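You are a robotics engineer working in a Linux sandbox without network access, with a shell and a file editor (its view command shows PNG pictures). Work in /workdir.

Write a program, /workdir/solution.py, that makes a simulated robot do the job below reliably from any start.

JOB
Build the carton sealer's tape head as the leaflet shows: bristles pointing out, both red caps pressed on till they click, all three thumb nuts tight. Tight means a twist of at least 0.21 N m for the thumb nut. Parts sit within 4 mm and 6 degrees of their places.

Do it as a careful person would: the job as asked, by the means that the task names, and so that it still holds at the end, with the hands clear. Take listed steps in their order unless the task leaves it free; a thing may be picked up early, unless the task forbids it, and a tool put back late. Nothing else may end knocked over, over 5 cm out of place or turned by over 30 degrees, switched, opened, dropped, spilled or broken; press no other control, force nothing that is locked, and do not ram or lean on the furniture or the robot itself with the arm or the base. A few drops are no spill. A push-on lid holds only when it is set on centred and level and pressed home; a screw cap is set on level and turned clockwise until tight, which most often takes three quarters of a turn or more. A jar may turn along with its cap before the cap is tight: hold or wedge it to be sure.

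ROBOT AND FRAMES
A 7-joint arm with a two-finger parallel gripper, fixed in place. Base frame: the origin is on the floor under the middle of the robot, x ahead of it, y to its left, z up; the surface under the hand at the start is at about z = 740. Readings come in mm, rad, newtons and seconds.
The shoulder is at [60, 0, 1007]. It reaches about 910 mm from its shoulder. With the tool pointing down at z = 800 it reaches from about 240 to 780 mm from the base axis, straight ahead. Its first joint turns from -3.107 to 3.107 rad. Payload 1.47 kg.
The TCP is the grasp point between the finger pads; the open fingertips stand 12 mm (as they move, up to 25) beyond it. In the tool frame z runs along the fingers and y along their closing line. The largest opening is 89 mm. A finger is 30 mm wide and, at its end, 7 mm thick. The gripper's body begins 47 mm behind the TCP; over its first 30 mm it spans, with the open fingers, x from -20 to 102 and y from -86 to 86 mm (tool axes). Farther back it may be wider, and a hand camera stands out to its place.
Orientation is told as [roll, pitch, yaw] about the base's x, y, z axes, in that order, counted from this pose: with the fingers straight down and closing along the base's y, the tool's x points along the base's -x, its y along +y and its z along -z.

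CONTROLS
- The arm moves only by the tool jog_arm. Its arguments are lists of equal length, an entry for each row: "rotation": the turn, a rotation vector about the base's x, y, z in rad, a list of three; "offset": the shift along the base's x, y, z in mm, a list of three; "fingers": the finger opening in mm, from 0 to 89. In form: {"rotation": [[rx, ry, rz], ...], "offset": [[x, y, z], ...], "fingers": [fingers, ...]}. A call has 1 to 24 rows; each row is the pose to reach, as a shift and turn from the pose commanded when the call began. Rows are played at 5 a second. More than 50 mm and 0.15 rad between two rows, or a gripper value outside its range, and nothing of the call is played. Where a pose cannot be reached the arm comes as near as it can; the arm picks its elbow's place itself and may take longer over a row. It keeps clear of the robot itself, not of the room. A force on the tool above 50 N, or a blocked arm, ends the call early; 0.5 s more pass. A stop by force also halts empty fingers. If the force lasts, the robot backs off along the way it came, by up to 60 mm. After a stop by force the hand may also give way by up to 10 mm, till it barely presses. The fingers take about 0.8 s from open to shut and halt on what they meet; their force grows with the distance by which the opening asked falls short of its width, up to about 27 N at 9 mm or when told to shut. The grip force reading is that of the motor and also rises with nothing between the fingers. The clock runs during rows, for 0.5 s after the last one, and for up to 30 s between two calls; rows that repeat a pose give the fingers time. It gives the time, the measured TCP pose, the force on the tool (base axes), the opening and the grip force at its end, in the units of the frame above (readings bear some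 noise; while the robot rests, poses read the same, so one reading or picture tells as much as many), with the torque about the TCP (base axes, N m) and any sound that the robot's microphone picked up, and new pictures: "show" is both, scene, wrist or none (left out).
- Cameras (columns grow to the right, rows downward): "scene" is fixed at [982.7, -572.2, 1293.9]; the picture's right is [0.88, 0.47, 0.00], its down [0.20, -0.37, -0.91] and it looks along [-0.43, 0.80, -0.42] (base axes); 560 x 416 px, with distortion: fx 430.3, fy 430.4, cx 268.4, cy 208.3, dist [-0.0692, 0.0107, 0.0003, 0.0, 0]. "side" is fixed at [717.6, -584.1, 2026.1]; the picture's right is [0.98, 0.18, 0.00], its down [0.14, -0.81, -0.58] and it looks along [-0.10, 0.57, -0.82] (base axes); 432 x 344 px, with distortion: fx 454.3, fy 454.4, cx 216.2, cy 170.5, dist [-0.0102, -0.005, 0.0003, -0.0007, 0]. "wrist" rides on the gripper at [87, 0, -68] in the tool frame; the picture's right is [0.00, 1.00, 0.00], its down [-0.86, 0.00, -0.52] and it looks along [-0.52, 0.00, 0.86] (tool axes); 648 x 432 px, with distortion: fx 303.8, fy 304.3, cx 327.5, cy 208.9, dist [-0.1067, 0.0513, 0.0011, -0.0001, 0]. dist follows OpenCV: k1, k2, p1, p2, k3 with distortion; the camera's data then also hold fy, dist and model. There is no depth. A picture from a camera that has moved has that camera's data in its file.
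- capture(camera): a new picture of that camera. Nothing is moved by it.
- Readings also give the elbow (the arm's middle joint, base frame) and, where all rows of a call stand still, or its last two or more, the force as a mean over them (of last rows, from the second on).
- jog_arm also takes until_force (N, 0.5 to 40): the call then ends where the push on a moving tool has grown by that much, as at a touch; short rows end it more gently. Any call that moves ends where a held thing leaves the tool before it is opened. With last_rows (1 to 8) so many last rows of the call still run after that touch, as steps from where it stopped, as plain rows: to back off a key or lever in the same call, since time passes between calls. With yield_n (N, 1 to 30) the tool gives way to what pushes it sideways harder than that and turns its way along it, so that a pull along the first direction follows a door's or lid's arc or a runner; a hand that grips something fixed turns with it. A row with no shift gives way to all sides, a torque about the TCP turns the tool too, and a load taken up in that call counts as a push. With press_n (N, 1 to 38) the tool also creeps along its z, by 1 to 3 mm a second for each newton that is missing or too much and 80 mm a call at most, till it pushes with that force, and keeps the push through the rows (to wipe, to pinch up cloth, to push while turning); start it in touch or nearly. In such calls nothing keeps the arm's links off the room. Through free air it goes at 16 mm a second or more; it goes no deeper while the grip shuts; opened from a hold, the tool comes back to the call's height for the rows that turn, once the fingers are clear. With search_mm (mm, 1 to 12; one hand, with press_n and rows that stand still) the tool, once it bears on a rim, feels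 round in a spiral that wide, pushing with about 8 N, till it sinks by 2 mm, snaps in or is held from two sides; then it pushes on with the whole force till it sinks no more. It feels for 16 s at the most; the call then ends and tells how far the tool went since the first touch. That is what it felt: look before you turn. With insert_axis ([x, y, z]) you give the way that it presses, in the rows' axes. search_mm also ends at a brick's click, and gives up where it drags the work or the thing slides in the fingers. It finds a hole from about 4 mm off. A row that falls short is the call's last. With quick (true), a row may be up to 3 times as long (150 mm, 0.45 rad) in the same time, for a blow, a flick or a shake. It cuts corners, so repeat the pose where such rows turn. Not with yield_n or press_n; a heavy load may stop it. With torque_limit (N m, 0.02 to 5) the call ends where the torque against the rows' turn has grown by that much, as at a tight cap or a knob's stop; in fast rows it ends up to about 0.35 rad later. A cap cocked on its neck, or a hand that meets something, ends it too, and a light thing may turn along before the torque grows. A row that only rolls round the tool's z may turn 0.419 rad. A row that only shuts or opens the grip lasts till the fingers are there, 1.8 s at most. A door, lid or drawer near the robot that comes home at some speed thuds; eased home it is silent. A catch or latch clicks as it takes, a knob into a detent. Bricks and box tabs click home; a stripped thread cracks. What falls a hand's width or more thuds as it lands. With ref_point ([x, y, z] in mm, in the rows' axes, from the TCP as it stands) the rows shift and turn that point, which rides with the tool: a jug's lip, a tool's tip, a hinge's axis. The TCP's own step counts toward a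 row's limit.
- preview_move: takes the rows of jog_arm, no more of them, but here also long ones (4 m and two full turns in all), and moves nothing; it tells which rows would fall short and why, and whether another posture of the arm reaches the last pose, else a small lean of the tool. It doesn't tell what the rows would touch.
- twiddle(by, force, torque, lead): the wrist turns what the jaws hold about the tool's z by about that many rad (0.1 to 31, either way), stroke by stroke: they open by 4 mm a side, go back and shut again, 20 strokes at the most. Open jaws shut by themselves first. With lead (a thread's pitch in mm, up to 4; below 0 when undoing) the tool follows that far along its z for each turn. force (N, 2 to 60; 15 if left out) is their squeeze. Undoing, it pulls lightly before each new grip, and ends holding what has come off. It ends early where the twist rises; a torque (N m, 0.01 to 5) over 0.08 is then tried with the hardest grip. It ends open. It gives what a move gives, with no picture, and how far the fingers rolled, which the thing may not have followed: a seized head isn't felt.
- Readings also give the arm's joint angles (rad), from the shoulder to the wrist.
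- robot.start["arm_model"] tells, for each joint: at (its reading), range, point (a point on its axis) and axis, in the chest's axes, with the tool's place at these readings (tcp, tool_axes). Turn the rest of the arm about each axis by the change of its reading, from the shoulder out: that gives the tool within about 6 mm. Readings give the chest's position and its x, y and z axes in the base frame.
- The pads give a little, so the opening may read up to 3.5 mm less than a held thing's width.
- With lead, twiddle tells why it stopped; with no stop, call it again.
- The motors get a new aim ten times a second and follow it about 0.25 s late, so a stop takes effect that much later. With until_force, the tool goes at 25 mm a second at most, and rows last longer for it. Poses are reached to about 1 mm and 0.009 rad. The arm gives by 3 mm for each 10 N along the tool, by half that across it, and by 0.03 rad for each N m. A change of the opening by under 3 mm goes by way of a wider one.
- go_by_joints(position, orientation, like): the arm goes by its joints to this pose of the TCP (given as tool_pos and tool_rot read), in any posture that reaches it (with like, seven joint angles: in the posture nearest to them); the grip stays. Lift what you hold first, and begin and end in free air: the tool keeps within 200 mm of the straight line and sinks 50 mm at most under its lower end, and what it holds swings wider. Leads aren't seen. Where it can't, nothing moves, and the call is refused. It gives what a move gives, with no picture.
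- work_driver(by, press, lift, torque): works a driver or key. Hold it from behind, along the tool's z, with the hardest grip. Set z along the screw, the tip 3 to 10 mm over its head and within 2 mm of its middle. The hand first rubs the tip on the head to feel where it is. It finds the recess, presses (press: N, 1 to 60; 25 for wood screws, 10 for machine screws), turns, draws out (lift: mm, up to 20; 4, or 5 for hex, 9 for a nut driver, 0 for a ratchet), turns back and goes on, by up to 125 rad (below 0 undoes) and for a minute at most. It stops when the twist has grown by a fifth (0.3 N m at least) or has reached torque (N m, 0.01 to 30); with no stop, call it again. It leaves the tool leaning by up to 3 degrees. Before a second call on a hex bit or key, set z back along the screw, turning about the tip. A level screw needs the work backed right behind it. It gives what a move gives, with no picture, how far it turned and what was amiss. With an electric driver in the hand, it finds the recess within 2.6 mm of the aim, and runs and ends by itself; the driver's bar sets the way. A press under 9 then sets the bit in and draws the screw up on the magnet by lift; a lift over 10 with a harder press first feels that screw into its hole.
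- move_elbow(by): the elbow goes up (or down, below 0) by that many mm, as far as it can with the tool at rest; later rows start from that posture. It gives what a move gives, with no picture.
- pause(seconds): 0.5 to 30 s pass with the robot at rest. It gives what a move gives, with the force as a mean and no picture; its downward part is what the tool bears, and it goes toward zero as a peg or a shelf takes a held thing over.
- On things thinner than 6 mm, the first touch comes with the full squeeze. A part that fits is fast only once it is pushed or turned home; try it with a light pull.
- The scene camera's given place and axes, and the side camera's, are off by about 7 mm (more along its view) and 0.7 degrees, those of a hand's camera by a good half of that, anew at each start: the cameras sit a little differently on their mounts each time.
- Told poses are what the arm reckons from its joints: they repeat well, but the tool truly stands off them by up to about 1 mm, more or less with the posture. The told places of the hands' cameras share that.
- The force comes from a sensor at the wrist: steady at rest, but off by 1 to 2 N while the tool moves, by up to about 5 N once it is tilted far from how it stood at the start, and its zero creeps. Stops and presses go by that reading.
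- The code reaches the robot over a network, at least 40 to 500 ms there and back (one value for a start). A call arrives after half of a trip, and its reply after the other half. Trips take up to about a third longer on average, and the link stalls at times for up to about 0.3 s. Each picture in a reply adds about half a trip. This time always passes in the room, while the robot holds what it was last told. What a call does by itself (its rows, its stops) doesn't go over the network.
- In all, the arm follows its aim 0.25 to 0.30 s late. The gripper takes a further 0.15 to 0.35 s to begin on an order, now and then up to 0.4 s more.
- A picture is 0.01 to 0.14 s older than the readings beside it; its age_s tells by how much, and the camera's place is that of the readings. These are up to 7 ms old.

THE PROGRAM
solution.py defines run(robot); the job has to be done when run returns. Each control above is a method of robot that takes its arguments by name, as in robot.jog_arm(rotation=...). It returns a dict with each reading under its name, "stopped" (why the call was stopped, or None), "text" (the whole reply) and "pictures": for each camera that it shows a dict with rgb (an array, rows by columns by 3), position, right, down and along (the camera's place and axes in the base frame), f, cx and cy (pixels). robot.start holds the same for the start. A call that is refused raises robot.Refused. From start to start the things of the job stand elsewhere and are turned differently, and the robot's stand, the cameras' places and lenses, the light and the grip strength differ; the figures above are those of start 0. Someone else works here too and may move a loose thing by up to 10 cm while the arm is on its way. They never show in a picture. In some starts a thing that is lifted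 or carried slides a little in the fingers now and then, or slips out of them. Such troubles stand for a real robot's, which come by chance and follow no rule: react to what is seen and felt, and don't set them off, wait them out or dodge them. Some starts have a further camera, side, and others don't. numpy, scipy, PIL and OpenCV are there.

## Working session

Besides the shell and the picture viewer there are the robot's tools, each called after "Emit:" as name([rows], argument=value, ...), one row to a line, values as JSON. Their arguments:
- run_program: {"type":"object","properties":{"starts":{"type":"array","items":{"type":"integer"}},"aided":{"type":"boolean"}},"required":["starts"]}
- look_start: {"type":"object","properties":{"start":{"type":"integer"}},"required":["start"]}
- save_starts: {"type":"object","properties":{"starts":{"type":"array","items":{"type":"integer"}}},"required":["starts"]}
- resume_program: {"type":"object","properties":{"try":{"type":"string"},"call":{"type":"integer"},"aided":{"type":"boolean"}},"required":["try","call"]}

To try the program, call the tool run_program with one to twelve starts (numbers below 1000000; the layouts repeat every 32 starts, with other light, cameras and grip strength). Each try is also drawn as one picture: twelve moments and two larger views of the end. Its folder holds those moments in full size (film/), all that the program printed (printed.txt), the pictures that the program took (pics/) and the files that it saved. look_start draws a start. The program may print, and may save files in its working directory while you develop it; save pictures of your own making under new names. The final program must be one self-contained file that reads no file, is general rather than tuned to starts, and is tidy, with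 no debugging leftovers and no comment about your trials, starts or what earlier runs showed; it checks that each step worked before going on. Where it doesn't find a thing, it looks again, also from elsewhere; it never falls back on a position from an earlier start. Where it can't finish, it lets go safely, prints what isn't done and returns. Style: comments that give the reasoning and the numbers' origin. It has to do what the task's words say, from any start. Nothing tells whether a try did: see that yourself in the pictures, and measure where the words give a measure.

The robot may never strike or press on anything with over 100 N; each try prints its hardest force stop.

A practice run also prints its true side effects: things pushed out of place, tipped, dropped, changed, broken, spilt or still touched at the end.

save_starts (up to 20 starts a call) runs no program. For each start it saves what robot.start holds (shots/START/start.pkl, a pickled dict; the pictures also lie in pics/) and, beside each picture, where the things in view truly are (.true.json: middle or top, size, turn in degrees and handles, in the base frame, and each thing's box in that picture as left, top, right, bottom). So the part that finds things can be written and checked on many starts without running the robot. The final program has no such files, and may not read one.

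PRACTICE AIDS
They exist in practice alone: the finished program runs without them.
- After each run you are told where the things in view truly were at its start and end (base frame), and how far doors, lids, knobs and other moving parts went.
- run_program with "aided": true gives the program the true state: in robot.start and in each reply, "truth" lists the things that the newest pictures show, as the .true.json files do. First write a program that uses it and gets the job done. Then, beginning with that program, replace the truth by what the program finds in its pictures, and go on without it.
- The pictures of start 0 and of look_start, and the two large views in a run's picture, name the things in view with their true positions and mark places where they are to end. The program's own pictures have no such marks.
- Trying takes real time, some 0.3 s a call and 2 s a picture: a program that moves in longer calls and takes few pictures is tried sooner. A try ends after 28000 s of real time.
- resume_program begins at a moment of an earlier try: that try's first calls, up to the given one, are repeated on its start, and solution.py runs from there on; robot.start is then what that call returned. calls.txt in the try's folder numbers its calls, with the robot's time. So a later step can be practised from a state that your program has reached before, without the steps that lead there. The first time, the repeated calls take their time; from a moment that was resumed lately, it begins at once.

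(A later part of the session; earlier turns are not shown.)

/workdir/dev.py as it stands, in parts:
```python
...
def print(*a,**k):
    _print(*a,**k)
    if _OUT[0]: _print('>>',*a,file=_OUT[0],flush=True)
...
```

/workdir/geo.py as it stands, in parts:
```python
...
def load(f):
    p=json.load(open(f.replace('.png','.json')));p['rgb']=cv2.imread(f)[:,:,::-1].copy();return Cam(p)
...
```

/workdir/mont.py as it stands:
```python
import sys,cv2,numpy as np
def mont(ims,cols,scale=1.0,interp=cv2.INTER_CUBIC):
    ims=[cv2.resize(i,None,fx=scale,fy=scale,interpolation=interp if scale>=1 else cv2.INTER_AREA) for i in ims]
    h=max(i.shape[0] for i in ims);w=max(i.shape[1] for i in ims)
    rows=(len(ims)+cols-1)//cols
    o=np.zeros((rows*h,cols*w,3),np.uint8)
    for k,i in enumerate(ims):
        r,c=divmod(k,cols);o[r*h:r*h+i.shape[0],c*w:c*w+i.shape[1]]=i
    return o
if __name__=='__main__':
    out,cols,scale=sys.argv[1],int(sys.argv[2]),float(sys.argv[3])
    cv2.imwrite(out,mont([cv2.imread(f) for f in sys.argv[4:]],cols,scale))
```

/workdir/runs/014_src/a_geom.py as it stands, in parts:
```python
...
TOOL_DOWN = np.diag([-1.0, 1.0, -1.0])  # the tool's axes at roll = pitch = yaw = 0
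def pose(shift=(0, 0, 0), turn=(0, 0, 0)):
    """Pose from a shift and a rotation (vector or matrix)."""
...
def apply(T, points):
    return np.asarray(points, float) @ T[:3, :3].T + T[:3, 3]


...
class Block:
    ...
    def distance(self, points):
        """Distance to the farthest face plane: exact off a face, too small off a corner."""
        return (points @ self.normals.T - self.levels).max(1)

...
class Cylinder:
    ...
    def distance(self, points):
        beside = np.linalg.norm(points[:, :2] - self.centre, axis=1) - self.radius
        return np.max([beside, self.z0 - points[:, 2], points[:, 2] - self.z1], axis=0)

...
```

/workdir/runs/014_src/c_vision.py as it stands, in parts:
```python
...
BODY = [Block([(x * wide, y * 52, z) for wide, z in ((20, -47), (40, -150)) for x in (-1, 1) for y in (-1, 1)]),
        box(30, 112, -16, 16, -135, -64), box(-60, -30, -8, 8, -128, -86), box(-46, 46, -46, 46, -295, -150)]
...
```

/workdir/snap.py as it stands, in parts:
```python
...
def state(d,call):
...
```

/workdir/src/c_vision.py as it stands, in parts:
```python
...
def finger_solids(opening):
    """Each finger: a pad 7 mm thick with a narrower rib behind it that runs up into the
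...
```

```bash
cd /workdir && sed -n 301,580p src/h_job.py
```

```text
        self.lower_to_bench(goal)

    def lower_to_bench(self, goal):
        self.hand.move(shifted(goal, 8 * Z) @ inv(self.held), 10)
        self.hand.move(shifted(goal, -0.5 * Z) @ inv(self.held), 1.5, until_force=TOUCH)
        show("set down", twist_between(goal, self.hand.T @ self.held), self.hand.stopped[:40])  #DEV
        self.check_load()
        thing = self.load
        self.let_go()
        thing.T = shifted(thing.T, -height_of(thing) * Z)

    # ---- Fitting a part

    def move_head(self, T):
        """The side plate is at T, and all that is mounted has gone along."""
        change = T @ inv(self.plate.T)
        for thing in self.scene.things:
            if thing.mounted:
                thing.T = change @ thing.T

    def sight_head(self, view):
        """Finds the head in the same picture as the held part, so that the arm's errors cancel."""
        others = [thing for thing in self.scene.things if thing is not self.plate]
        if len(view.visible_edges(self.plate, others)[0]) < 30:  # the cover plate can hide it
            return
        for span in (0, 25):
            seen = Thing(PLATE, self.plate.T)
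            slide(seen, view, others, span)
            score = fit(seen, [view], others, (3, 3, 0.5, 0.002, 0.002, 0.1), reaches=(10, 6, 4, 2.5, 2, 2))
            show("  plate", score, twist_between(self.plate.T, seen.T))  #DEV
            if score > 0.6:
                break
        else:
            raise Trouble("the side plate is not where it was")
        self.move_head(seen.T)
        if not any(cover.mounted for cover in self.scene.all(COVER)):
            for arm, place in zip(self.arms, ARM_PLACES):
                # An arm has 0.7 mm of play on its pivot and 0.06 rad on its stop pin.
                seen = Thing(ARM, pose((self.plate.T @ place)[:3, 3], arm.T[:3, :3]))
                others = [thing for thing in self.scene.things if thing is not arm]
                score = fit(seen, [view], others, (0.4, 0.4, 0.1, 0.004, 0.004, 0.03), reaches=(8, 5, 3, 2, 2))
                show("  arm", score, twist_between(arm.T, seen.T))  #DEV
                if score > 0.6:
                    arm.T = seen.T

    def aim(self, seat, above):
        """The tool's pose that has the held part so far above its seat."""
        goal = min(self.goals(seat), key=lambda T: norm(twist_between(T @ inv(self.held), self.hand.T)[3:]))
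        return shifted(goal, above * Z) @ inv(self.held)

    def height_above(self, seat):
        return (self.hand.T @ self.held)[2, 3] - self.goals(seat)[0][2, 3]

    def line_up(self, seat):
        """Brings the part 4 mm above its pin, till a picture shows no point of it 0.9 mm off."""
        hand = self.hand
        for _ in range(4):
            view = hand.look()
            self.sight_load(view)
            self.sight_head(view)
            aim, home = self.aim(seat, seat.entry + 4), self.aim(seat, drop_of(seat.shape))
            if not alike(self.held, self.plan.held, 2, 0.04) and (
                    strain(aim, 0) == np.inf or np.pi - lean(aim) > self.most_tilt(seat) + 0.02
                    or clearance(home, self.plan.hold.width + LET_GO, self.scene.obstacles(but=self.load)) < 0):
                raise Trouble("it has slid too far in the fingers")
            show(" error", twist_between(hand.T @ self.held, aim @ self.held))  #DEV
            error = apply(aim @ self.held, seat.shape.hull) - apply(hand.T @ self.held, seat.shape.hull)
            if np.linalg.norm(error * [1, 1, 0.3], axis=1).max() < 0.9 + seat.shape.radius / 300:
                return
            hand.move(aim, 15)
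            self.check_load()

    def thread_on(self, seat):
        """Gets the part's bore over the end of its pin, which shows by a slow descent that meets nothing."""
        hand = self.hand
        for probe in PROBES:
            self.line_up(seat)
            aside = (hand.T[:3, :2] @ probe) * [1, 1, 0]
            above, inside = (shifted(self.aim(seat, seat.entry + height), aside) for height in (3, -5))
            entered = hand.play([above] + straight(above, inside, 1.5), until_force=TOUCH)
            self.check_load()
            show("entry", entered, self.height_above(seat) - seat.entry, hand.force)  #DEV
            if entered or self.height_above(seat) < seat.entry - 3.5:
                return
            hand.move(shifted(above, Z))
        raise Trouble("it does not go onto its pin")

    def lower(self, seat, beyond, force):
        """Goes on down until it pushes with the force, or is so far beyond the seat."""
        depth = self.height_above(seat) + beyond
        self.hand.move(shifted(self.hand.T, -depth * Z), 5 if depth > 20 else 2, until_force=force)
        show("down", self.height_above(seat), self.hand.force, self.hand.stopped[:40])  #DEV

    def slide_home(self, seat):
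        """Lowers the part to its seat. A stud has a shoulder below its thread, 13 mm down. A bore
        that comes to stand on that is tried a little to each side."""
        hand, entered = self.hand, self.hand.T
        for probe in PROBES[2:6] + [None]:
            self.lower(seat, -drop_of(seat.shape) or 1.5, TOUCH + 2)
            if not probe or seat.shape not in (SPACER, COVER) or not 11 < seat.entry - self.height_above(seat) < 16:
                return
            hand.move(shifted(entered, np.r_[0.8 * entered[:2, :2] @ probe, hand.T[2, 3] + 2 - entered[2, 3]]))

    def press_cap(self, seat):
        """Presses harder and harder, and returns whether the cap has clicked."""
        for force in (8, 18, 30, None):
            if "snap" in self.hand.sounds or "click" in self.hand.sounds:
                return True
            if force:
                self.lower(seat, 0.3 * force, force)  # the arm gives by 3 mm for each 10 N
        return False

    def twist_held(self):
        """Grips the nut and rolls on in small steps. Returns the most twist that it stood up to."""
        hand, twist = self.hand, 0.0
        idle, opening = hand.reply["wrist_torque"][2], hand.fingers
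        hand.set_fingers(0)
        for _ in range(6):
            hand.play([hand.T @ pose(turn=turn * Z) for turn in (0.02, 0.04)])
            twist = max(twist, hand.reply["wrist_torque"][2] - idle)
            if twist > NEEDED_TWIST + 0.03:
                break
        hand.set_fingers(opening)
        return twist

    def screw_down(self, seat):
        """Runs the nut down, and returns whether it then stands up to the twist."""
        hand, height, stops = self.hand, self.height_above(seat), 0
        for _ in range(6):  # a call makes two or three turns, and the nut needs six
            hand.note(self.robot.twiddle(by=31, lead=NUT_PITCH, torque=NUT_TWIST))
            hand.fingers = self.plan.hold.width + 8
            show("twiddle", twist_between(self.aim(seat, 0), hand.T), hand.reply.get("fingers rolled"), hand.stopped)  #DEV
            height = max(0.0, height - NUT_PITCH * hand.reply.get("fingers rolled", 0.0) / (2 * np.pi))
            down, stops = hand.stopped or not height, stops + ("torque asked" in hand.stopped)
            hand.move(self.aim(seat, height), 3)  # the strokes leave the tool a mm or two off
            # The fingers can ride over the knurl at a twist below that which the strokes have reached.
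            if down and (twist := max(self.twist_held(), NUT_TWIST * (stops > 1))) > NEEDED_TWIST + 0.01:
                print(f"thumb nut: stands up to {twist:.2f} N m")
                return True
        return False

    def seated(self, thing, seat):
        return same_pose(seat.shape, thing.T, self.goals(seat)[0], 2.5, 0.07)  # inside the job's 4 mm and 6 degrees

    def check_seated(self, thing, seat, felt):
        """Looks whether the part sits on its seat, from a second side if need be. Where the hand
        has felt it arrive, fewer of its edges need to show."""
        hand, scene = self.hand, self.scene
        for _ in range(2):
            view = hand.look()
            self.sight_head(view)
            thing.T = self.goals(seat)[0]
            score = fit(thing, [view], scene.things, (1, 1, 1, 0.01, 0.01, 0.05))
            show("seated", felt, score, twist_between(self.goals(seat)[0], thing.T))  #DEV
            if score > (0.45 if felt else 0.7) and self.seated(thing, seat):
                return
            *place, roll = polar(hand.T)
            self.travel(within_reach(shifted(unpolar(*place, roll - np.copysign(1.2, roll)), 30 * Z)))
        self.lose(thing)
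        self.sight_on_pin(seat, [view])
        raise Trouble("it is not on its seat")

    def sight_on_pin(self, seat, views):
        """Looks for a missing part at any height on its pin, where its colour may not set it apart."""
        guesses = [Thing(seat.shape, shifted(self.goals(seat)[0], height * Z)) for height in np.arange(0, seat.entry + 4, 4)]
        scores = [fit(guess, views, self.scene.things, (1, 1, 3, 0.05, 0.05, 0.2)) for guess in guesses]
        show("  on pin?", np.round(scores, 2).tolist())  #DEV
        best = guesses[np.argmax(scores)]
        if max(scores) > 0.7 and Search(views).likeness(best) > 0.25:  # it rates 0.5 amid its own colour
            self.scene.things.append(best)

    def fit_on(self, seat):
        thing = self.load
        started = self.on_pin(thing, seat)
        if not started:
            self.hand.sounds = ""
            aside = pose(-45 * Y * (seat.shape is COVER))  # so that the first picture shows the head beside it
            self.travel(within_reach(shifted(self.plan.goal @ aside, (seat.entry + HOVER) * Z) @ inv(self.held), 2))
            self.thread_on(seat)
        if seat.shape is CAP:
            fast = self.press_cap(seat)
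        else:
            self.slide_home(seat)
            fast = seat.shape is not NUT or self.screw_down(seat)
        # A part that binds on the way down is only askew in the fingers: let go, it slides home.
        felt = self.height_above(seat) < drop_of(seat.shape) + 4
        self.let_go()
        self.check_seated(thing, seat, felt)
        if not fast and seat.shape is CAP and started:
            print("red cap: pressed again and seen on its seat, though no click was heard")
        elif not fast:
            raise Trouble("it has not clicked" if seat.shape is CAP else "it has not come tight")
        return thing

    # ---- When something goes wrong

    def lose(self, thing):
        self.scene.forget(thing)
        self.scene.fallen.add(thing.shape)
        self.scene.last_seen[thing.shape] = self.hand.T[:3, 3]

    def free_hand(self):
        """Stands what the fingers hold on the bench, and draws back."""
        hand, thing = self.hand, self.load
        if self.holding() and not hand.fingers:
            goal = self.parking_place()
            try:
                self.travel(shifted(goal, 30 * Z) @ inv(self.held))
                self.lower_to_bench(goal)
                return
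            except Trouble:
                if self.holding():
                    hand.move(shifted(hand.T, (BENCH - hand.T[2, 3]) * Z), 5, until_force=TOUCH + 2)
        if self.load:
            self.lose(thing)
            self.load = None
        if not hand.fingers:
            hand.set_fingers(min(hand.opening + LET_GO + 2, OPEN))
        hand.move(within_reach(hand.T @ pose(-50 * Z)), 25)

    def look_again(self, seat, everywhere):
        """Looks afresh round the place of the trouble, and over the whole bench if a part is still
        missing. One that is nowhere to be found standing may have been knocked over."""
        scene, shape, here = self.scene, seat.shape, self.hand.T[:3, 3]
        needed = [other.shape for other in SEATS if other.shape is shape]
        views = self.views_round(scene.last_seen.get(shape, here) if scene.missing(needed) else here, next(self.asides))
        self.find_head(views)
        scene.update(views)
        if scene.missing(needed):
            self.sight_on_pin(seat, views)
        if everywhere or scene.missing(needed):
            views += self.views_of_bench(next(self.asides))
            self.find_head(views)
            scene.update(views)
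        if scene.missing(needed) and shape not in scene.fallen:
            scene.fallen.add(shape)
            scene.update(views)

    def find_head(self, views):
        """Follows the head if it has been moved."""
        search = Search(views, [thing for thing in self.scene.things if not thing.mounted])
        if search.settle(Thing(PLATE, self.plate.T)) < FOUND:
            for plate in search.find([PLATE], np.linalg.norm(MAP - self.plate.T[:2, 3], axis=2) < 200):
                self.move_head(plate.T)

    def fill(self, seat):
        """Brings a part to the seat, with up to seven setbacks, and returns it."""
        setbacks, stale = 0, False
        for _ in range(18):
            try:
                if stale:
                    self.look_again(seat, setbacks % 3 == 0)
                    stale = False
                for thing in self.scene.loose(seat.shape):  # one that slipped out on its pin may have slid home
                    if seat.shape not in FASTENERS and self.seated(thing, seat):
                        return thing
                if self.take(seat):
                    return self.fit_on(seat)
                self.set_down()
            except (Trouble, self.robot.Refused) as trouble:
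                show("TROUBLE", polar(self.hand.T), self.hand.reply["time"])  #DEV
                print(f"{seat.shape.name}: {trouble}")
                self.free_hand()
                setbacks, stale = setbacks + 1, True
                if setbacks > 7:
                    break
        raise Trouble(f"the {seat.shape.name} could not be fitted")

    def mount(self, seat):
        thing = self.fill(seat)
        thing.mounted = True
        if seat.shape is ARM:
            self.arms.append(thing)

    def stand_clear(self):
        """Leaves the hand empty, open and well above the bench."""
        if self.load or not self.hand.fingers:
            self.free_hand()
        self.hand.move(within_reach(shifted(self.hand.T, 50 * Z)))
        self.travel(within_reach(shifted(self.hand.T, max(0, SAFE_HEIGHT - self.hand.T[2, 3]) * Z), 40), OPEN)
```

```bash
cd /workdir && cat lg.sh raw.py pv.py; for s in 50 53 56 61 57 60; do echo "--- $s"; cat runs/014_start$s/printed.txt | head -20; grep -n "TROUBLE" runs/014_start$s/log.txt; done
```

```text
#!/bin/bash
# lg.sh run from to [exclude-regex]
awk -v a=$2 -v b=$3 '{ if ($1+0>0) n=$1+0; if (n>=a && n<=b) print }' /workdir/runs/$1/log.txt | grep -v -E "${4:-   arm|zzzz}" | cut -c1-150
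import pickle,sys,numpy as np
np.set_printoptions(precision=1,suppress=True,linewidth=200)
L=pickle.load(open(f'runs/{sys.argv[1]}/log.pkl','rb'));p=None
for i,(n,k,o) in enumerate(L):
    if not isinstance(o,dict): continue
    if int(sys.argv[2])<=i<=int(sys.argv[3]):
        if n=='jog_arm': print(i,len(k['offset']),'asked',np.array(k['offset'][-1]),'got-asked',np.array(o['tool_pos'])-p-k['offset'][-1],'f',k['fingers'][-1],k.get('until_force',''),np.array(o['tool_pos']),o['ft_force'],(o['stopped'] or '')[:40], o['text'][:int(sys.argv[4])].replace('\n',' | ') if len(sys.argv)>4 else '')
        else: print(i,n,np.array(o.get('tool_pos',0)))
    if 'tool_pos' in o: p=np.array(o['tool_pos'])
"""pv.py out cols rundir call[:x0,y0,x1,y1,scale] ... : montage of the wrist pictures taken at these calls"""
import sys,pickle,glob,os,cv2
from mont import mont
def files(d):
    L=pickle.load(open(d+'/log.pkl','rb'));F=sorted(glob.glob(d+'/pics/*_wrist.png'),key=lambda f:int(os.path.basename(f).split('_')[0]))
    return dict(zip([i for i,l in enumerate(L) if isinstance(l[2],dict) and l[2].get('pictures',{}).get('wrist')],F))
if __name__=='__main__':
    O=[];crop=(0,0,648,432,1)
    for a in sys.argv[3:]:
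        if a.startswith('runs'): F=files(a)
        elif ',' in a: crop=eval(a)
        else:
            k=max(i for i in F if i<=int(a));im=cv2.resize(cv2.imread(F[k])[crop[1]:crop[3],crop[0]:crop[2]],None,fx=crop[4],fy=crop[4],interpolation=cv2.INTER_CUBIC)
            O.append(cv2.putText(im,str(k),(3,15),0,.5,(255,255,0)))
    cv2.imwrite(sys.argv[1],mont(O,int(sys.argv[2])))
--- 50
link bar: stopped in row 8: the held thing left the tool; the commanded pose is now the measured one
red cap: stopped in row 11: the held thing left the tool; the commanded pose is now the measured one
cover plate: it cannot be made out in the fingers
cover plate: none is in sight
thumb nut: stands up to 0.41 N m
thumb nut: stands up to 0.27 N m
thumb nut: stands up to 0.43 N m
The tape head is built: every part was seen on its seat, the caps are pressed on and the nuts are tight.
calls 425 time 1526.6 cpu 357
50: 71 TROUBLE [-0.2 360.1 870.1 -0 2 1650] 180.20
143:150 TROUBLE [0.1 470.7 868.6 -2 -7 8] 385.90
330:309 TROUBLE [-0.0 533.5 883.7 -212 -17 -1533] 831.00
334:322 TROUBLE [-0.8 447.8 836.8 -5 -10 1571] 862.00
--- 53
tape brush: the fingers met something on their way to it
thumb nut: stands up to 0.29 N m
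thumb nut: stands up to 0.25 N m
thumb nut: stands up to 0.33 N m
The tape head is built: every part was seen on its seat, the caps are pressed on and the nuts are tight.
calls 407 time 1490.6 cpu 328
85: 88 TROUBLE [-1.0 624.5 814.0 3 -3 -2265] 230.30
--- 56
thumb nut: stands up to 0.27 N m
thumb nut: the fingers met something on their way to it
thumb nut: stands up to 0.39 N m
thumb nut: stands up to 0.31 N m
The tape head is built: every part was seen on its seat, the caps are pressed on and the nuts are tight.
calls 353 time 1317.9 cpu 296
348:297 TROUBLE [-0.0 340.9 775.5 2 -1 -262] 922.70
--- 61
thumb nut: stands up to 0.23 N m
thumb nut: stands up to 0.27 N m
thumb nut: stands up to 0.27 N m
The tape head is built: every part was seen on its seat, the caps are pressed on and the nuts are tight.
calls 349 time 1388.8 cpu 242
--- 57
link bar: the fingers shut to 0 mm, not 16
link bar: it has slid too far in the fingers
link bar: the fingers shut to 0 mm, not 16
link bar: the fingers shut to 0 mm, not 16
link bar: it has slid too far in the fingers
link bar: the fingers shut to 0 mm, not 16
link bar: the fingers shut to 0 mm, not 16
link bar: it has slid too far in the fingers
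Stopped, as the link bar could not be fitted. Not fitted: link bar, tape brush, orange roller, orange roller, red cap, red cap, white roller, white roller, brass roller, black spacer, black spacer, black spacer, cover plate, thumb nut, thumb nut, thumb nut.
calls 275 time 572.5 cpu 128
49:102 TROUBLE [0.5 413.1 787.0 -4 -4 -1203] 254.30
59:120 TROUBLE [0.9 495.7 806.7 4 6 1518] 290.00
65:135 TROUBLE [0.3 526.6 771.2 0 -0 2] 321.40
70:173 TROUBLE [0.3 526.9 771.3 -3 2 6] 385.90
80:193 TROUBLE [0.9 495.5 806.4 -1 -3 1496] 419.60
86:208 TROUBLE [0.3 527.4 771.4 -2 2 3] 451.60
91:246 TROUBLE [0.3 526.1 771.4 -2 -0 1] 518.00
102:266 TROUBLE [0.9 495.3 806.5 -5 -4 1498] 551.40
--- 60
white roller: none is in sight
thumb nut: stands up to 0.37 N m
thumb nut: stands up to 0.27 N m
thumb nut: stands up to 0.32 N m
The tape head is built: every part was seen on its seat, the caps are pressed on and the nuts are tight.
calls 363 time 1363.9 cpu 334
203:178 TROUBLE [0.5 360.7 828.7 286 -92 -457] 459.80
```

```bash
cd /workdir && ./lg.sh 014_start50 290 345; echo ----; ./lg.sh 014_start53 78 105; python3 raw.py 014_start53 84 90; echo ----; ./lg.sh 014_start56 290 312; python3 raw.py 014_start56 293 299
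```

```text
290   held 0.86 [0.0 -0.1 0.0 -1 1 0]
290   plate 0.96 [0.1 -0.0 0.2 0 0 -0]
290  error [-0.2 0.2 0.7 6 2 0]
291 entry True -5.00 [-0.1 -0.3 -1.1]
292 down 66.34 [0 -0.4 -1.1] stopped in row 5: the force on the tool 
294 down 65.84 [0.2 -0.5 -1.0] stopped in row 4: the force on the tool 
296 down 0.84 [1.8 -4.0 1.0] 
299   plate 0.91 [-0.3 -0.3 -0.1 -1 0 0]
299 seated True 0.92 [-0.1 -0.0 -0.3 1 -2 -0]
299 == cover plate 807
301 close look True [-0.7 0.9 -0.1 -6 9 -4]
301 plan cover  0 True [-0.5 741.8 788.1 21 -116 526] [-0.0 578.3 846.0 -210 -10 -1536] 39.60 21.10 6.35
303 shut 22.10 21.60 28.10 [0 0.1 -0.8]
304 gripped 0.99 [0.0 -0.4 0.5 1 -2 -0]
308   held 0.24 [0.2 0.0 0.2 -6 -4 1]
308   SLID 0.37 [2.5 -0.6 4.3 16 -97 -17]
309 TROUBLE [-0.0 533.5 883.7 -212 -17 -1533] 831.00
>> cover plate: it cannot be made out in the fingers
312 set down [0.6 -0.8 1.8 -9 -3 -4] stopped in row 7: the force on the tool 
322 close look False [-0.4 -0.5 -1.6 -1 -8 10]
322 TROUBLE [-0.8 447.8 836.8 -5 -10 1571] 862.00
>> cover plate: none is in sight
329   found: [('cover p', 411, -351, 754, 0.01, 0.94)]
331 close look True [-0.5 0.8 -0.3 0 0 -2]
331 plan cover  0 True [-0.8 448.0 774.8 2 -5 -1571] [-0.0 578.4 846.1 -1 -3 1544] 39.60 30.00 7.65
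333 shut 21.60 21.60 27.70 [0.5 -0.6 -0.6]
334 gripped 0.99 [0.2 -0.4 0.2 1 2 -0]
338   held 0.33 [0.0 0.2 0.7 5 9 -2]
338   SLID 0.98 [-2.0 0.5 3.1 -27 9 -30]
338   plate 1.00 [0.4 0.0 -0.0 -0 0 -1]
338  error [45.4 3.4 -12.3 -8 35 -29]
340   held 0.99 [0.1 0.1 -0.1 -0 1 0]
340  error [0.1 -0.5 -0.4 1 -3 2]
341 entry True -5.00 [0.3 -0.6 -3.0]
342 down 0.85 [0.7 0.1 0.2] 
345   plate 0.82 [0.1 0.2 0.2 -0 -0 -1]
345 seated True 0.99 [0.2 -0.9 0.3 0 1 1]
345 == thumb nut 919
----
 79   held 0.83 [-0.0 0.0 -0.0 0 -0 0]
 79   plate 0.95 [-0.1 0.0 0.2 1 0 -0]
 79  error [-0.4 -0.1 0.7 -4 1 -4]
 80 entry True -5.00 [-0.3 -0.3 0.4]
 81 down 5.00 [-0.2 -0.3 0.1] 
 84   plate 0.96 [0.2 -0.1 0.0 -0 1 1]
 84 seated True 1.00 [0.3 -0.2 0.6 8 1 -8]
 84 == tape brush 211
 87   found: []
 87 close look True [-0.6 0.2 -0.0 0 -0 11]
 87 plan tape b 0 True [-1.0 623.8 803.0 -0 0 -2264] [-0.4 438.3 811.5 -1 4 351] 61.80 30.00 11.42
 88 TROUBLE [-1.0 624.5 814.0 3 -3 -2265] 230.30
>> tape brush: the fingers met something on their way to it
 97   gone: tape brush [402.0 -529.0 770.0] -0.01
 97   found: []
 97   found: []
 97   on pin? [0.24, 0.24, 0.24, 0.0, 0.0, 0.0, 0.0, 0.0, 0.0]
84 capture 0
85 24 asked [   3.9 -243.3   40. ] got-asked [-0.4 -0.1 -1. ] f 61.8  [ 493.2 -323.2  875.7] [0.0, -0.3, -0.2]  
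86 18 asked [-100.5 -204.7  -13.1] got-asked [0.  0.5 0.6] f 61.8  [ 392.7 -527.4  863.2] [-0.3, -0.4, 0.5]  
87 capture 0
88 16 asked [ -0.8  -0.9 -59.7] got-asked [ 0.1 -0.6 10.5] f 61.8 6.0 [ 392.  -528.9  814. ] [-0.1, -0.3, 0.7] stopped in row 15: the force on the tool 
89 4 asked [-0.2  0.  50. ] got-asked [-0.2 -0.   0.2] f 61.8  [ 391.6 -528.9  864.2] [0.0, 0.0, 0.1]  
90 7 asked [ -6.4  10.2 246. ] got-asked [ 0.4 -0.2 -0.1] f 61.8  [ 385.6 -518.9 1110.1] [-0.3, -0.7, 0.2]  
----
294   plate 0.96 [-0.2 0.4 -0.1 0 0 -1]
294 seated True 0.91 [0.1 -0.1 0.1 1 -0 0]
294 == thumb nut 910
296 close look True [0.0 -0.3 -0.0 -0 -0 0]
296 plan thumb  0 True [-0.0 340.5 770.8 -0 -0 -262] [-0.3 534.0 844.8 -0 -0 -0] 47.20 3.85 3.99
297 TROUBLE [-0.0 340.9 775.5 2 -1 -262] 922.70
>> thumb nut: the fingers met something on their way to it
306 close look True [-0.4 0.2 -0.0 -0 -0 0]
306 plan thumb  0 True [0.4 511.4 770.8 -0 0 -524] [-0.3 534.0 844.8 -0 -0 -0] 47.20 21.82 3.99
308 shut 29.20 29.20 27.80 [0.1 0.5 -0.4]
309 gripped 0.95 [0.4 -0.3 0.0 -0 1 -0]
312   held 0.96 [-0.1 0.0 0.0 0 1 -0]
312   plate 0.94 [0.9 -0.2 0.1 -1 -0 1]
312  error [0.8 0.0 -15.8 2 2 -2]
293 4 asked [ 0.1 -0.3 50. ] got-asked [ 0.8 -0.5  0.4] f 37.2  [552.8  42.7 896.6] [0.2, 0.1, -0.4]  
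294 capture 0
295 19 asked [-152.8  -44.8  -65.5] got-asked [-0.5  0.2 -1. ] f 47.2  [399.5  -1.9 830.1] [-0.2, 0.0, -0.3]  
296 capture 0
297 16 asked [  1.2  -1.2 -59. ] got-asked [0.2 0.3 4.4] f 47.2 6.0 [400.9  -2.8 775.5] [-0.2, 0.2, 0.9] stopped in row 16: the force on the tool 
298 4 asked [-0.  -0.1 50. ] got-asked [-0.2  0.2  0. ] f 47.2  [400.7  -2.7 825.5] [0.2, -0.1, -0.1]  
299 8 asked [102.2 -75.5 104.5] got-asked [ 0.2 -0.7 -0.1] f 89.0  [503.1 -78.9 929.9] [0.1, -0.2, -0.1]  
```

```bash
cd /workdir && export OMP_NUM_THREADS=1 && python3 pv.py /tmp/a.png 3 runs/014_start50 304 308 322 runs/014_start53 87 93 runs/014_start56 296; python3 raw.py 014_start53 88 88 900;  python3 raw.py 014_start56 297 297 900
```

```text
88 16 asked [ -0.8  -0.9 -59.7] got-asked [ 0.1 -0.6 10.5] f 61.8 6.0 [ 392.  -528.9  814. ] [-0.1, -0.3, 0.7] stopped in row 15: the force on the tool time: 230.3 | tool_pos: [392.0, -528.9, 814.0] | tool_rot: [0.0, -0.004, -0.134] | ft_force: [-0.1, -0.3, 0.7] | wrist_torque: [0.05, -0.02, 0.0] | opening: 61.6 | finger_force: 0.2 | joint angles: [-0.529, 0.801, -0.653, 1.496, 0.539, 1.025, 1.958] | elbow: [251.0, -147.9, 1181.1] | joints allow a turn about the tool's z of: [1.222, -5.76] | chest position: [-0.1, -0.1, 1007.0] | chest axes: [[1.0, 0.0, 0.0], [0.0, 1.0, 0.0], [0.0, 0.0, 1.0]] | stopped in row 15: the force on the tool changed by as much as was asked; the commanded pose now lies on the row's line, as far along as the tool got
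297 16 asked [  1.2  -1.2 -59. ] got-asked [0.2 0.3 4.4] f 47.2 6.0 [400.9  -2.8 775.5] [-0.2, 0.2, 0.9] stopped in row 16: the force on the tool time: 922.7 | tool_pos: [400.9, -2.8, 775.5] | tool_rot: [-0.002, 0.0, 2.871] | ft_force: [-0.2, 0.2, 0.9] | wrist_torque: [-0.01, -0.02, 0.0] | opening: 47.2 | finger_force: 0.1 | joint angles: [-0.236, -0.007, 0.227, 2.714, 0.005, 0.433, 0.258] | elbow: [110.0, 0.1, 1300.0] | joints allow a turn about the tool's z of: [2.793, -3.316] | chest position: [-0.2, -0.1, 1007.0] | chest axes: [[1.0, 0.0, 0.0], [0.0, 1.0, 0.0], [0.0, 0.0, 1.0]] | stopped in row 16: the force on the tool changed by as much as was asked; the commanded pose now lies on the row's line, as far along as the tool got
```

View /tmp/a.png

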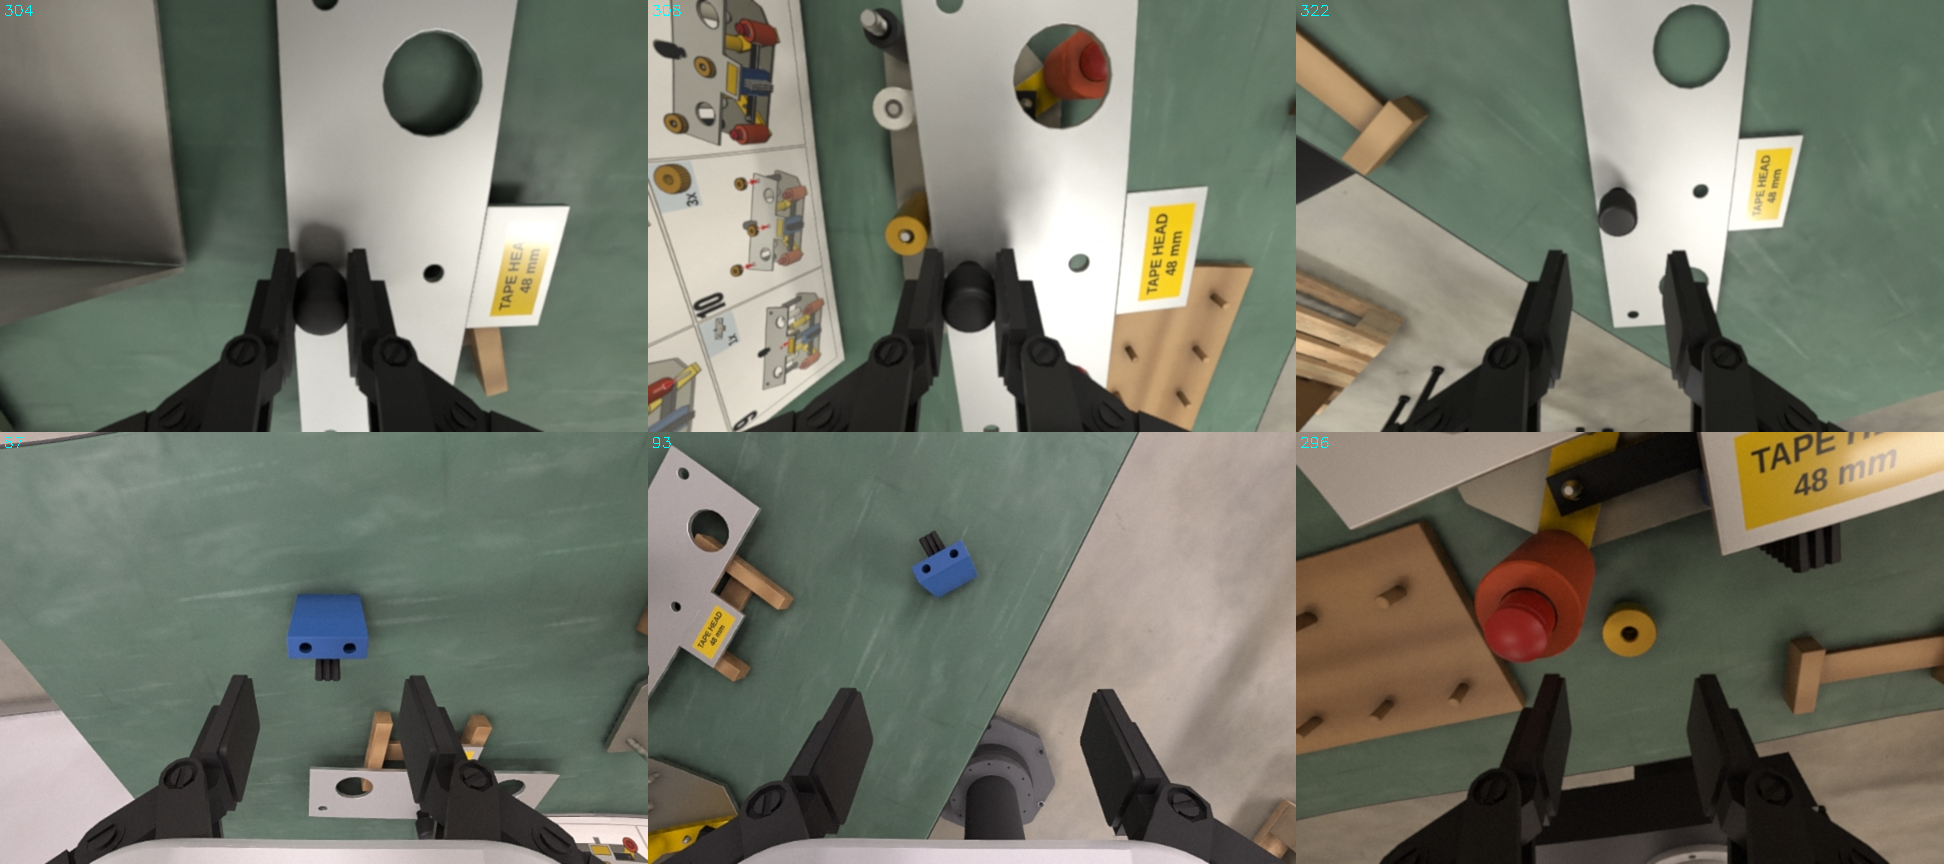

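```bash
cd /workdir && export OMP_NUM_THREADS=1 && ./lg.sh 014_start53 97 128; ./lg.sh 014_start56 320 336; cat snap.py; ls runs/014_start53; cat runs/014_start53/*.txt | grep -i -E "brush|moved|someone" | head
```

```text
 97   gone: tape brush [402.0 -529.0 770.0] -0.01
 97   found: []
 97   found: []
 97   on pin? [0.24, 0.24, 0.24, 0.0, 0.0, 0.0, 0.0, 0.0, 0.0]
123   gone: orange roller [406.0 -88.0 758.0] 0.30
123   found: []
123   found: [('orange ', 404, -88, 765, 0.0, 0.66)]
123   found: []
123   found: [('tape br', 377, -595, 768, 0.24, 0.91)]
123   found: []
125   found: []
125 close look True [-0.2 -0.1 -0.0 0 0 4]
125 plan tape b 0 True [-1.0 660.1 798.5 -177 184 -1145] [-0.4 448.1 807.0 79 38 1977] 32 30.00 7.40
128 shut 14.40 14 26.90 [-0.2 -0.3 0.3]
321 twiddle [-0.0 -0.8 0.7 -4 6 15] 3.19 the twist at the wrist rose to the torque asked for
>> thumb nut: stands up to 0.39 N m
327   plate 0.97 [0.4 0.1 -0.0 -0 0 -2]
327 seated True 0.95 [-0.4 0.0 -0.3 2 -1 -0]
327 == thumb nut 1124
329 close look True [-0.1 0.1 -0.0 -0 -0 0]
329 plan thumb  0 True [-0.0 340.4 770.8 -0 -0 -262] [-0.2 456.3 844.9 0 0 524] 47.20 5.01 4.01
331 shut 29.20 29.20 28.50 [-0.1 0.1 -0.1]
332 gripped 0.95 [0.3 -0.1 -0.1 0 -2 -0]
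335   held 1.00 [-0.1 -0.0 -0.0 0 1 0]
335   plate 0.94 [-0.3 0.1 -0.1 0 0 0]
335  error [-0.5 1.2 -16.1 -1 -1 -3]
"""SRC=runs/NNN_src snap.py rundir [lastcall]: replays and stores the job's state before each picture in rundir/states.pkl
   state(rundir, call) -> (job, {call: view}) with the current src"""
from replay import *
import lib,copy
SH={s.name:s for g in INVENTORY for s in g}
def dump(j):
    S=j.scene;ix=lambda t:S.things.index(t) if t in S.things else None
    return dict(things=[(t.shape.name,t.T.copy(),t.mounted) for t in S.things],fallen=[s.name for s in S.fallen],maps=np.packbits([S.top,S.mat,S.wood]),
        plate=ix(j.plate),arms=[ix(a) for a in j.arms],load=ix(j.load),held=j.held,plan=j.plan and (tuple(j.plan.hold),j.plan.upright,j.plan.pick,j.plan.put,j.plan.goal,j.plan.opening),cam=dict(j.hand.camera.__dict__),T=j.hand.T,opening=j.hand.opening)
class Views:
    def __init__(s,d,cam):
        import pv;s.F=pv.files(d);s.L=pickle.load(open(d+'/log.pkl','rb'));s.cam=cam
    def __getitem__(s,c):
        op=[l[2]['opening'] for l in s.L[:c+1] if isinstance(l[2],dict) and 'opening' in l[2]][-1]
        return View(dict(s.L[c][2]['pictures']['wrist'],rgb=cv2.imread(s.F[c])[:,:,::-1].copy()),op,s.cam)
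_ST={}
def states(d):
    if d not in _ST: _ST[d]=pickle.load(open(d+'/states.pkl','rb'))
    return _ST[d]
def state(d,call):
    st=states(d)[call]
    class R: start=dict(tool_pos=[500,0,1000],tool_rot=[0,0,3.14],opening=st['opening'],ft_force=[0,0,0],stopped=None);start['joint angles']=[0]*7;start['pictures']=dict(wrist=pic('/workdir/start0/pics/000_wrist.png'))
    j=Job(R);S=j.scene
    for n,T,m in st['things']: S.things.append(Thing(SH[n],T));S.things[-1].mounted=m
    S.fallen={SH[n] for n in st['fallen']};S.top,S.mat,S.wood=np.unpackbits(st['maps'])[:3*S.top.size].reshape(3,*S.top.shape)>0
    g=lambda i:None if i is None else S.things[i]
    j.plate,j.arms,j.load,j.held=g(st['plate']),[g(i) for i in st['arms']],g(st['load']),st['held']
    p=st['plan'];j.plan=p and Plan(Hold(*p[0]),p[1],p[2],p[5]);p and setattr(j.plan,'goal',p[4]);j.hand.camera.__dict__.update(st['cam'] if 'error' in st['cam'] else dict(st['cam'],mount=MOUNT,error=inv(MOUNT)@st['cam']['mount']));j.hand.T=st['T']
    return j,Views(d,j.hand.camera)
if __name__=='__main__':
    d=sys.argv[1];f=Fake(d,stop=int(sys.argv[2])+1 if len(sys.argv)>2 else None);J=[];O={}
    old=lib.Job.__init__
    def init(s,r): old(s,r);J.append(s)
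    lib.Job.__init__=init;ol=lib.Hand.look
    def look(s): v=ol(s);O[f.i]=dump(J[0]);return v
    lib.Hand.look=look;lib._OUT[0]=open('/dev/null','w')
    try: lib._run(f)
    except Exception as e: print(d,'end',repr(e))
    pickle.dump(O,open(d+'/states.pkl','wb'))
calls.txt
film
film.png
log.pkl
log.txt
pics
printed.txt
solution.py
states.pkl
 84 == tape brush 211
>> tape brush: the fingers met something on their way to it
 97   gone: tape brush [402.0 -529.0 770.0] -0.01
tape brush: the fingers met something on their way to it
```

```bash
cd /workdir && export OMP_NUM_THREADS=1 && cat > /tmp/t1.py <<'E'
import sys;sys.path.insert(0,'/workdir')
from snap import *
np.set_printoptions(precision=1,suppress=True,linewidth=200)
d='runs/014_start56'
L=pickle.load(open(d+'/log.pkl','rb'))
for c,s in((297,296),(330,329)):
    j,V=state(d,s)
    o=L[c][2];T=pose(o['tool_pos'],Rotation.from_euler('xyz',o['tool_rot']).as_matrix()@TOOL_DOWN)
    print(c,o['tool_pos'],o['tool_rot'],o['ft_force'],o['wrist_torque'],o['joint angles'],o['stopped'])
    R=[]
    for t in j.scene.things:
        P=apply(inv(T)@t.T,t.shape.skin)
        for i,so in enumerate(finger_solids(47)+BODY):
            D=so.distance(P);R.append((D.min(),t.shape.name,i,P[D.argmin()],apply(T,P[D.argmin()])))
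    for r in sorted(R,key=lambda r:r[0])[:9]: print('  %.1f'%r[0],*r[1:])
E
python3 /tmp/t1.py; python3 pv.py /tmp/a.png 3 runs/014_start56 296 329 332 runs/014_start53 87 93 95; ls runs/014_start56/film
```

```text
297 [400.9, -2.8, 775.5] [-0.002, 0.0, 2.871] [-0.2, 0.2, 0.9] [-0.01, -0.02, 0.0] [-0.236, -0.007, 0.227, 2.714, 0.005, 0.433, 0.258] stopped in row 16: the force on the tool changed by as much as was asked; the commanded pose now lies on the row's line, as far along as the tool got
  3.5 orange roller 2 [ 18.8 -34.8   5. ] [428.3  25.7 770.5]
  3.5 orange roller 0 [ 19.  -32.2  17.1] [427.9  23.1 758.4]
  5.9 swing arm 0 [ 21.4 -26.9  20. ] [428.7  17.5 755.5]
  6.4 swing arm 2 [ 21.4 -26.9  20. ] [428.7  17.5 755.5]
  7.2 red cap 4 [ 26.9 -35.5 -44.9] [436.3  24.1 820.5]
  8.7 thumb nut 0 [ -0.5 -14.8  20.8] [404.4  11.7 754.7]
  9.5 thumb nut 1 [-0.7 14.  30.5] [396.5 -16.  745. ]
  11.9 red cap 2 [ 26.9 -35.5 -31.9] [436.3  24.1 807.5]
  13.3 swing arm 4 [ 32.3 -36.3 -40.4] [441.7  23.5 816. ]
330 [400.3, -2.7, 771.3] [0.002, 0.0, 2.875] [0.2, 0.0, 0.0] [-0.01, 0.03, 0.0] [0.209, 0.007, -0.216, 2.716, 0.0, 0.417, 0.26] None
  5.1 orange roller 0 [ 20.6 -34.8  12.8] [429.3  25.5 758.5]
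  5.3 orange roller 2 [ 20.6 -34.8   7.9] [429.3  25.5 763.3]
  7.6 swing arm 0 [ 23.1 -26.9  15.7] [429.7  17.2 755.6]
  8.1 red cap 4 [ 28.7 -35.3 -49.3] [437.3  23.9 820.5]
  8.1 swing arm 2 [ 23.1 -26.9  15.7] [429.7  17.2 755.6]
  8.8 thumb nut 0 [  0.3 -14.7  26.3] [404.4  11.3 745. ]
  9.4 thumb nut 1 [-0.  14.1 16.6] [396.5 -16.4 754.7]
  11.4 orange roller 4 [ 22.3 -42.5 -35.6] [433.1  32.5 806.8]
  13.7 red cap 2 [ 28.7 -35.3 -36.3] [437.3  23.9 807.5]
00_0s.png
01_25s.png
02_100s.png
03_136s.png
04_193s.png
05_258s.png
06_361s.png
07_477s.png
08_686s.png
09_903s.png
10_1210s.png
11_1318s.png
```

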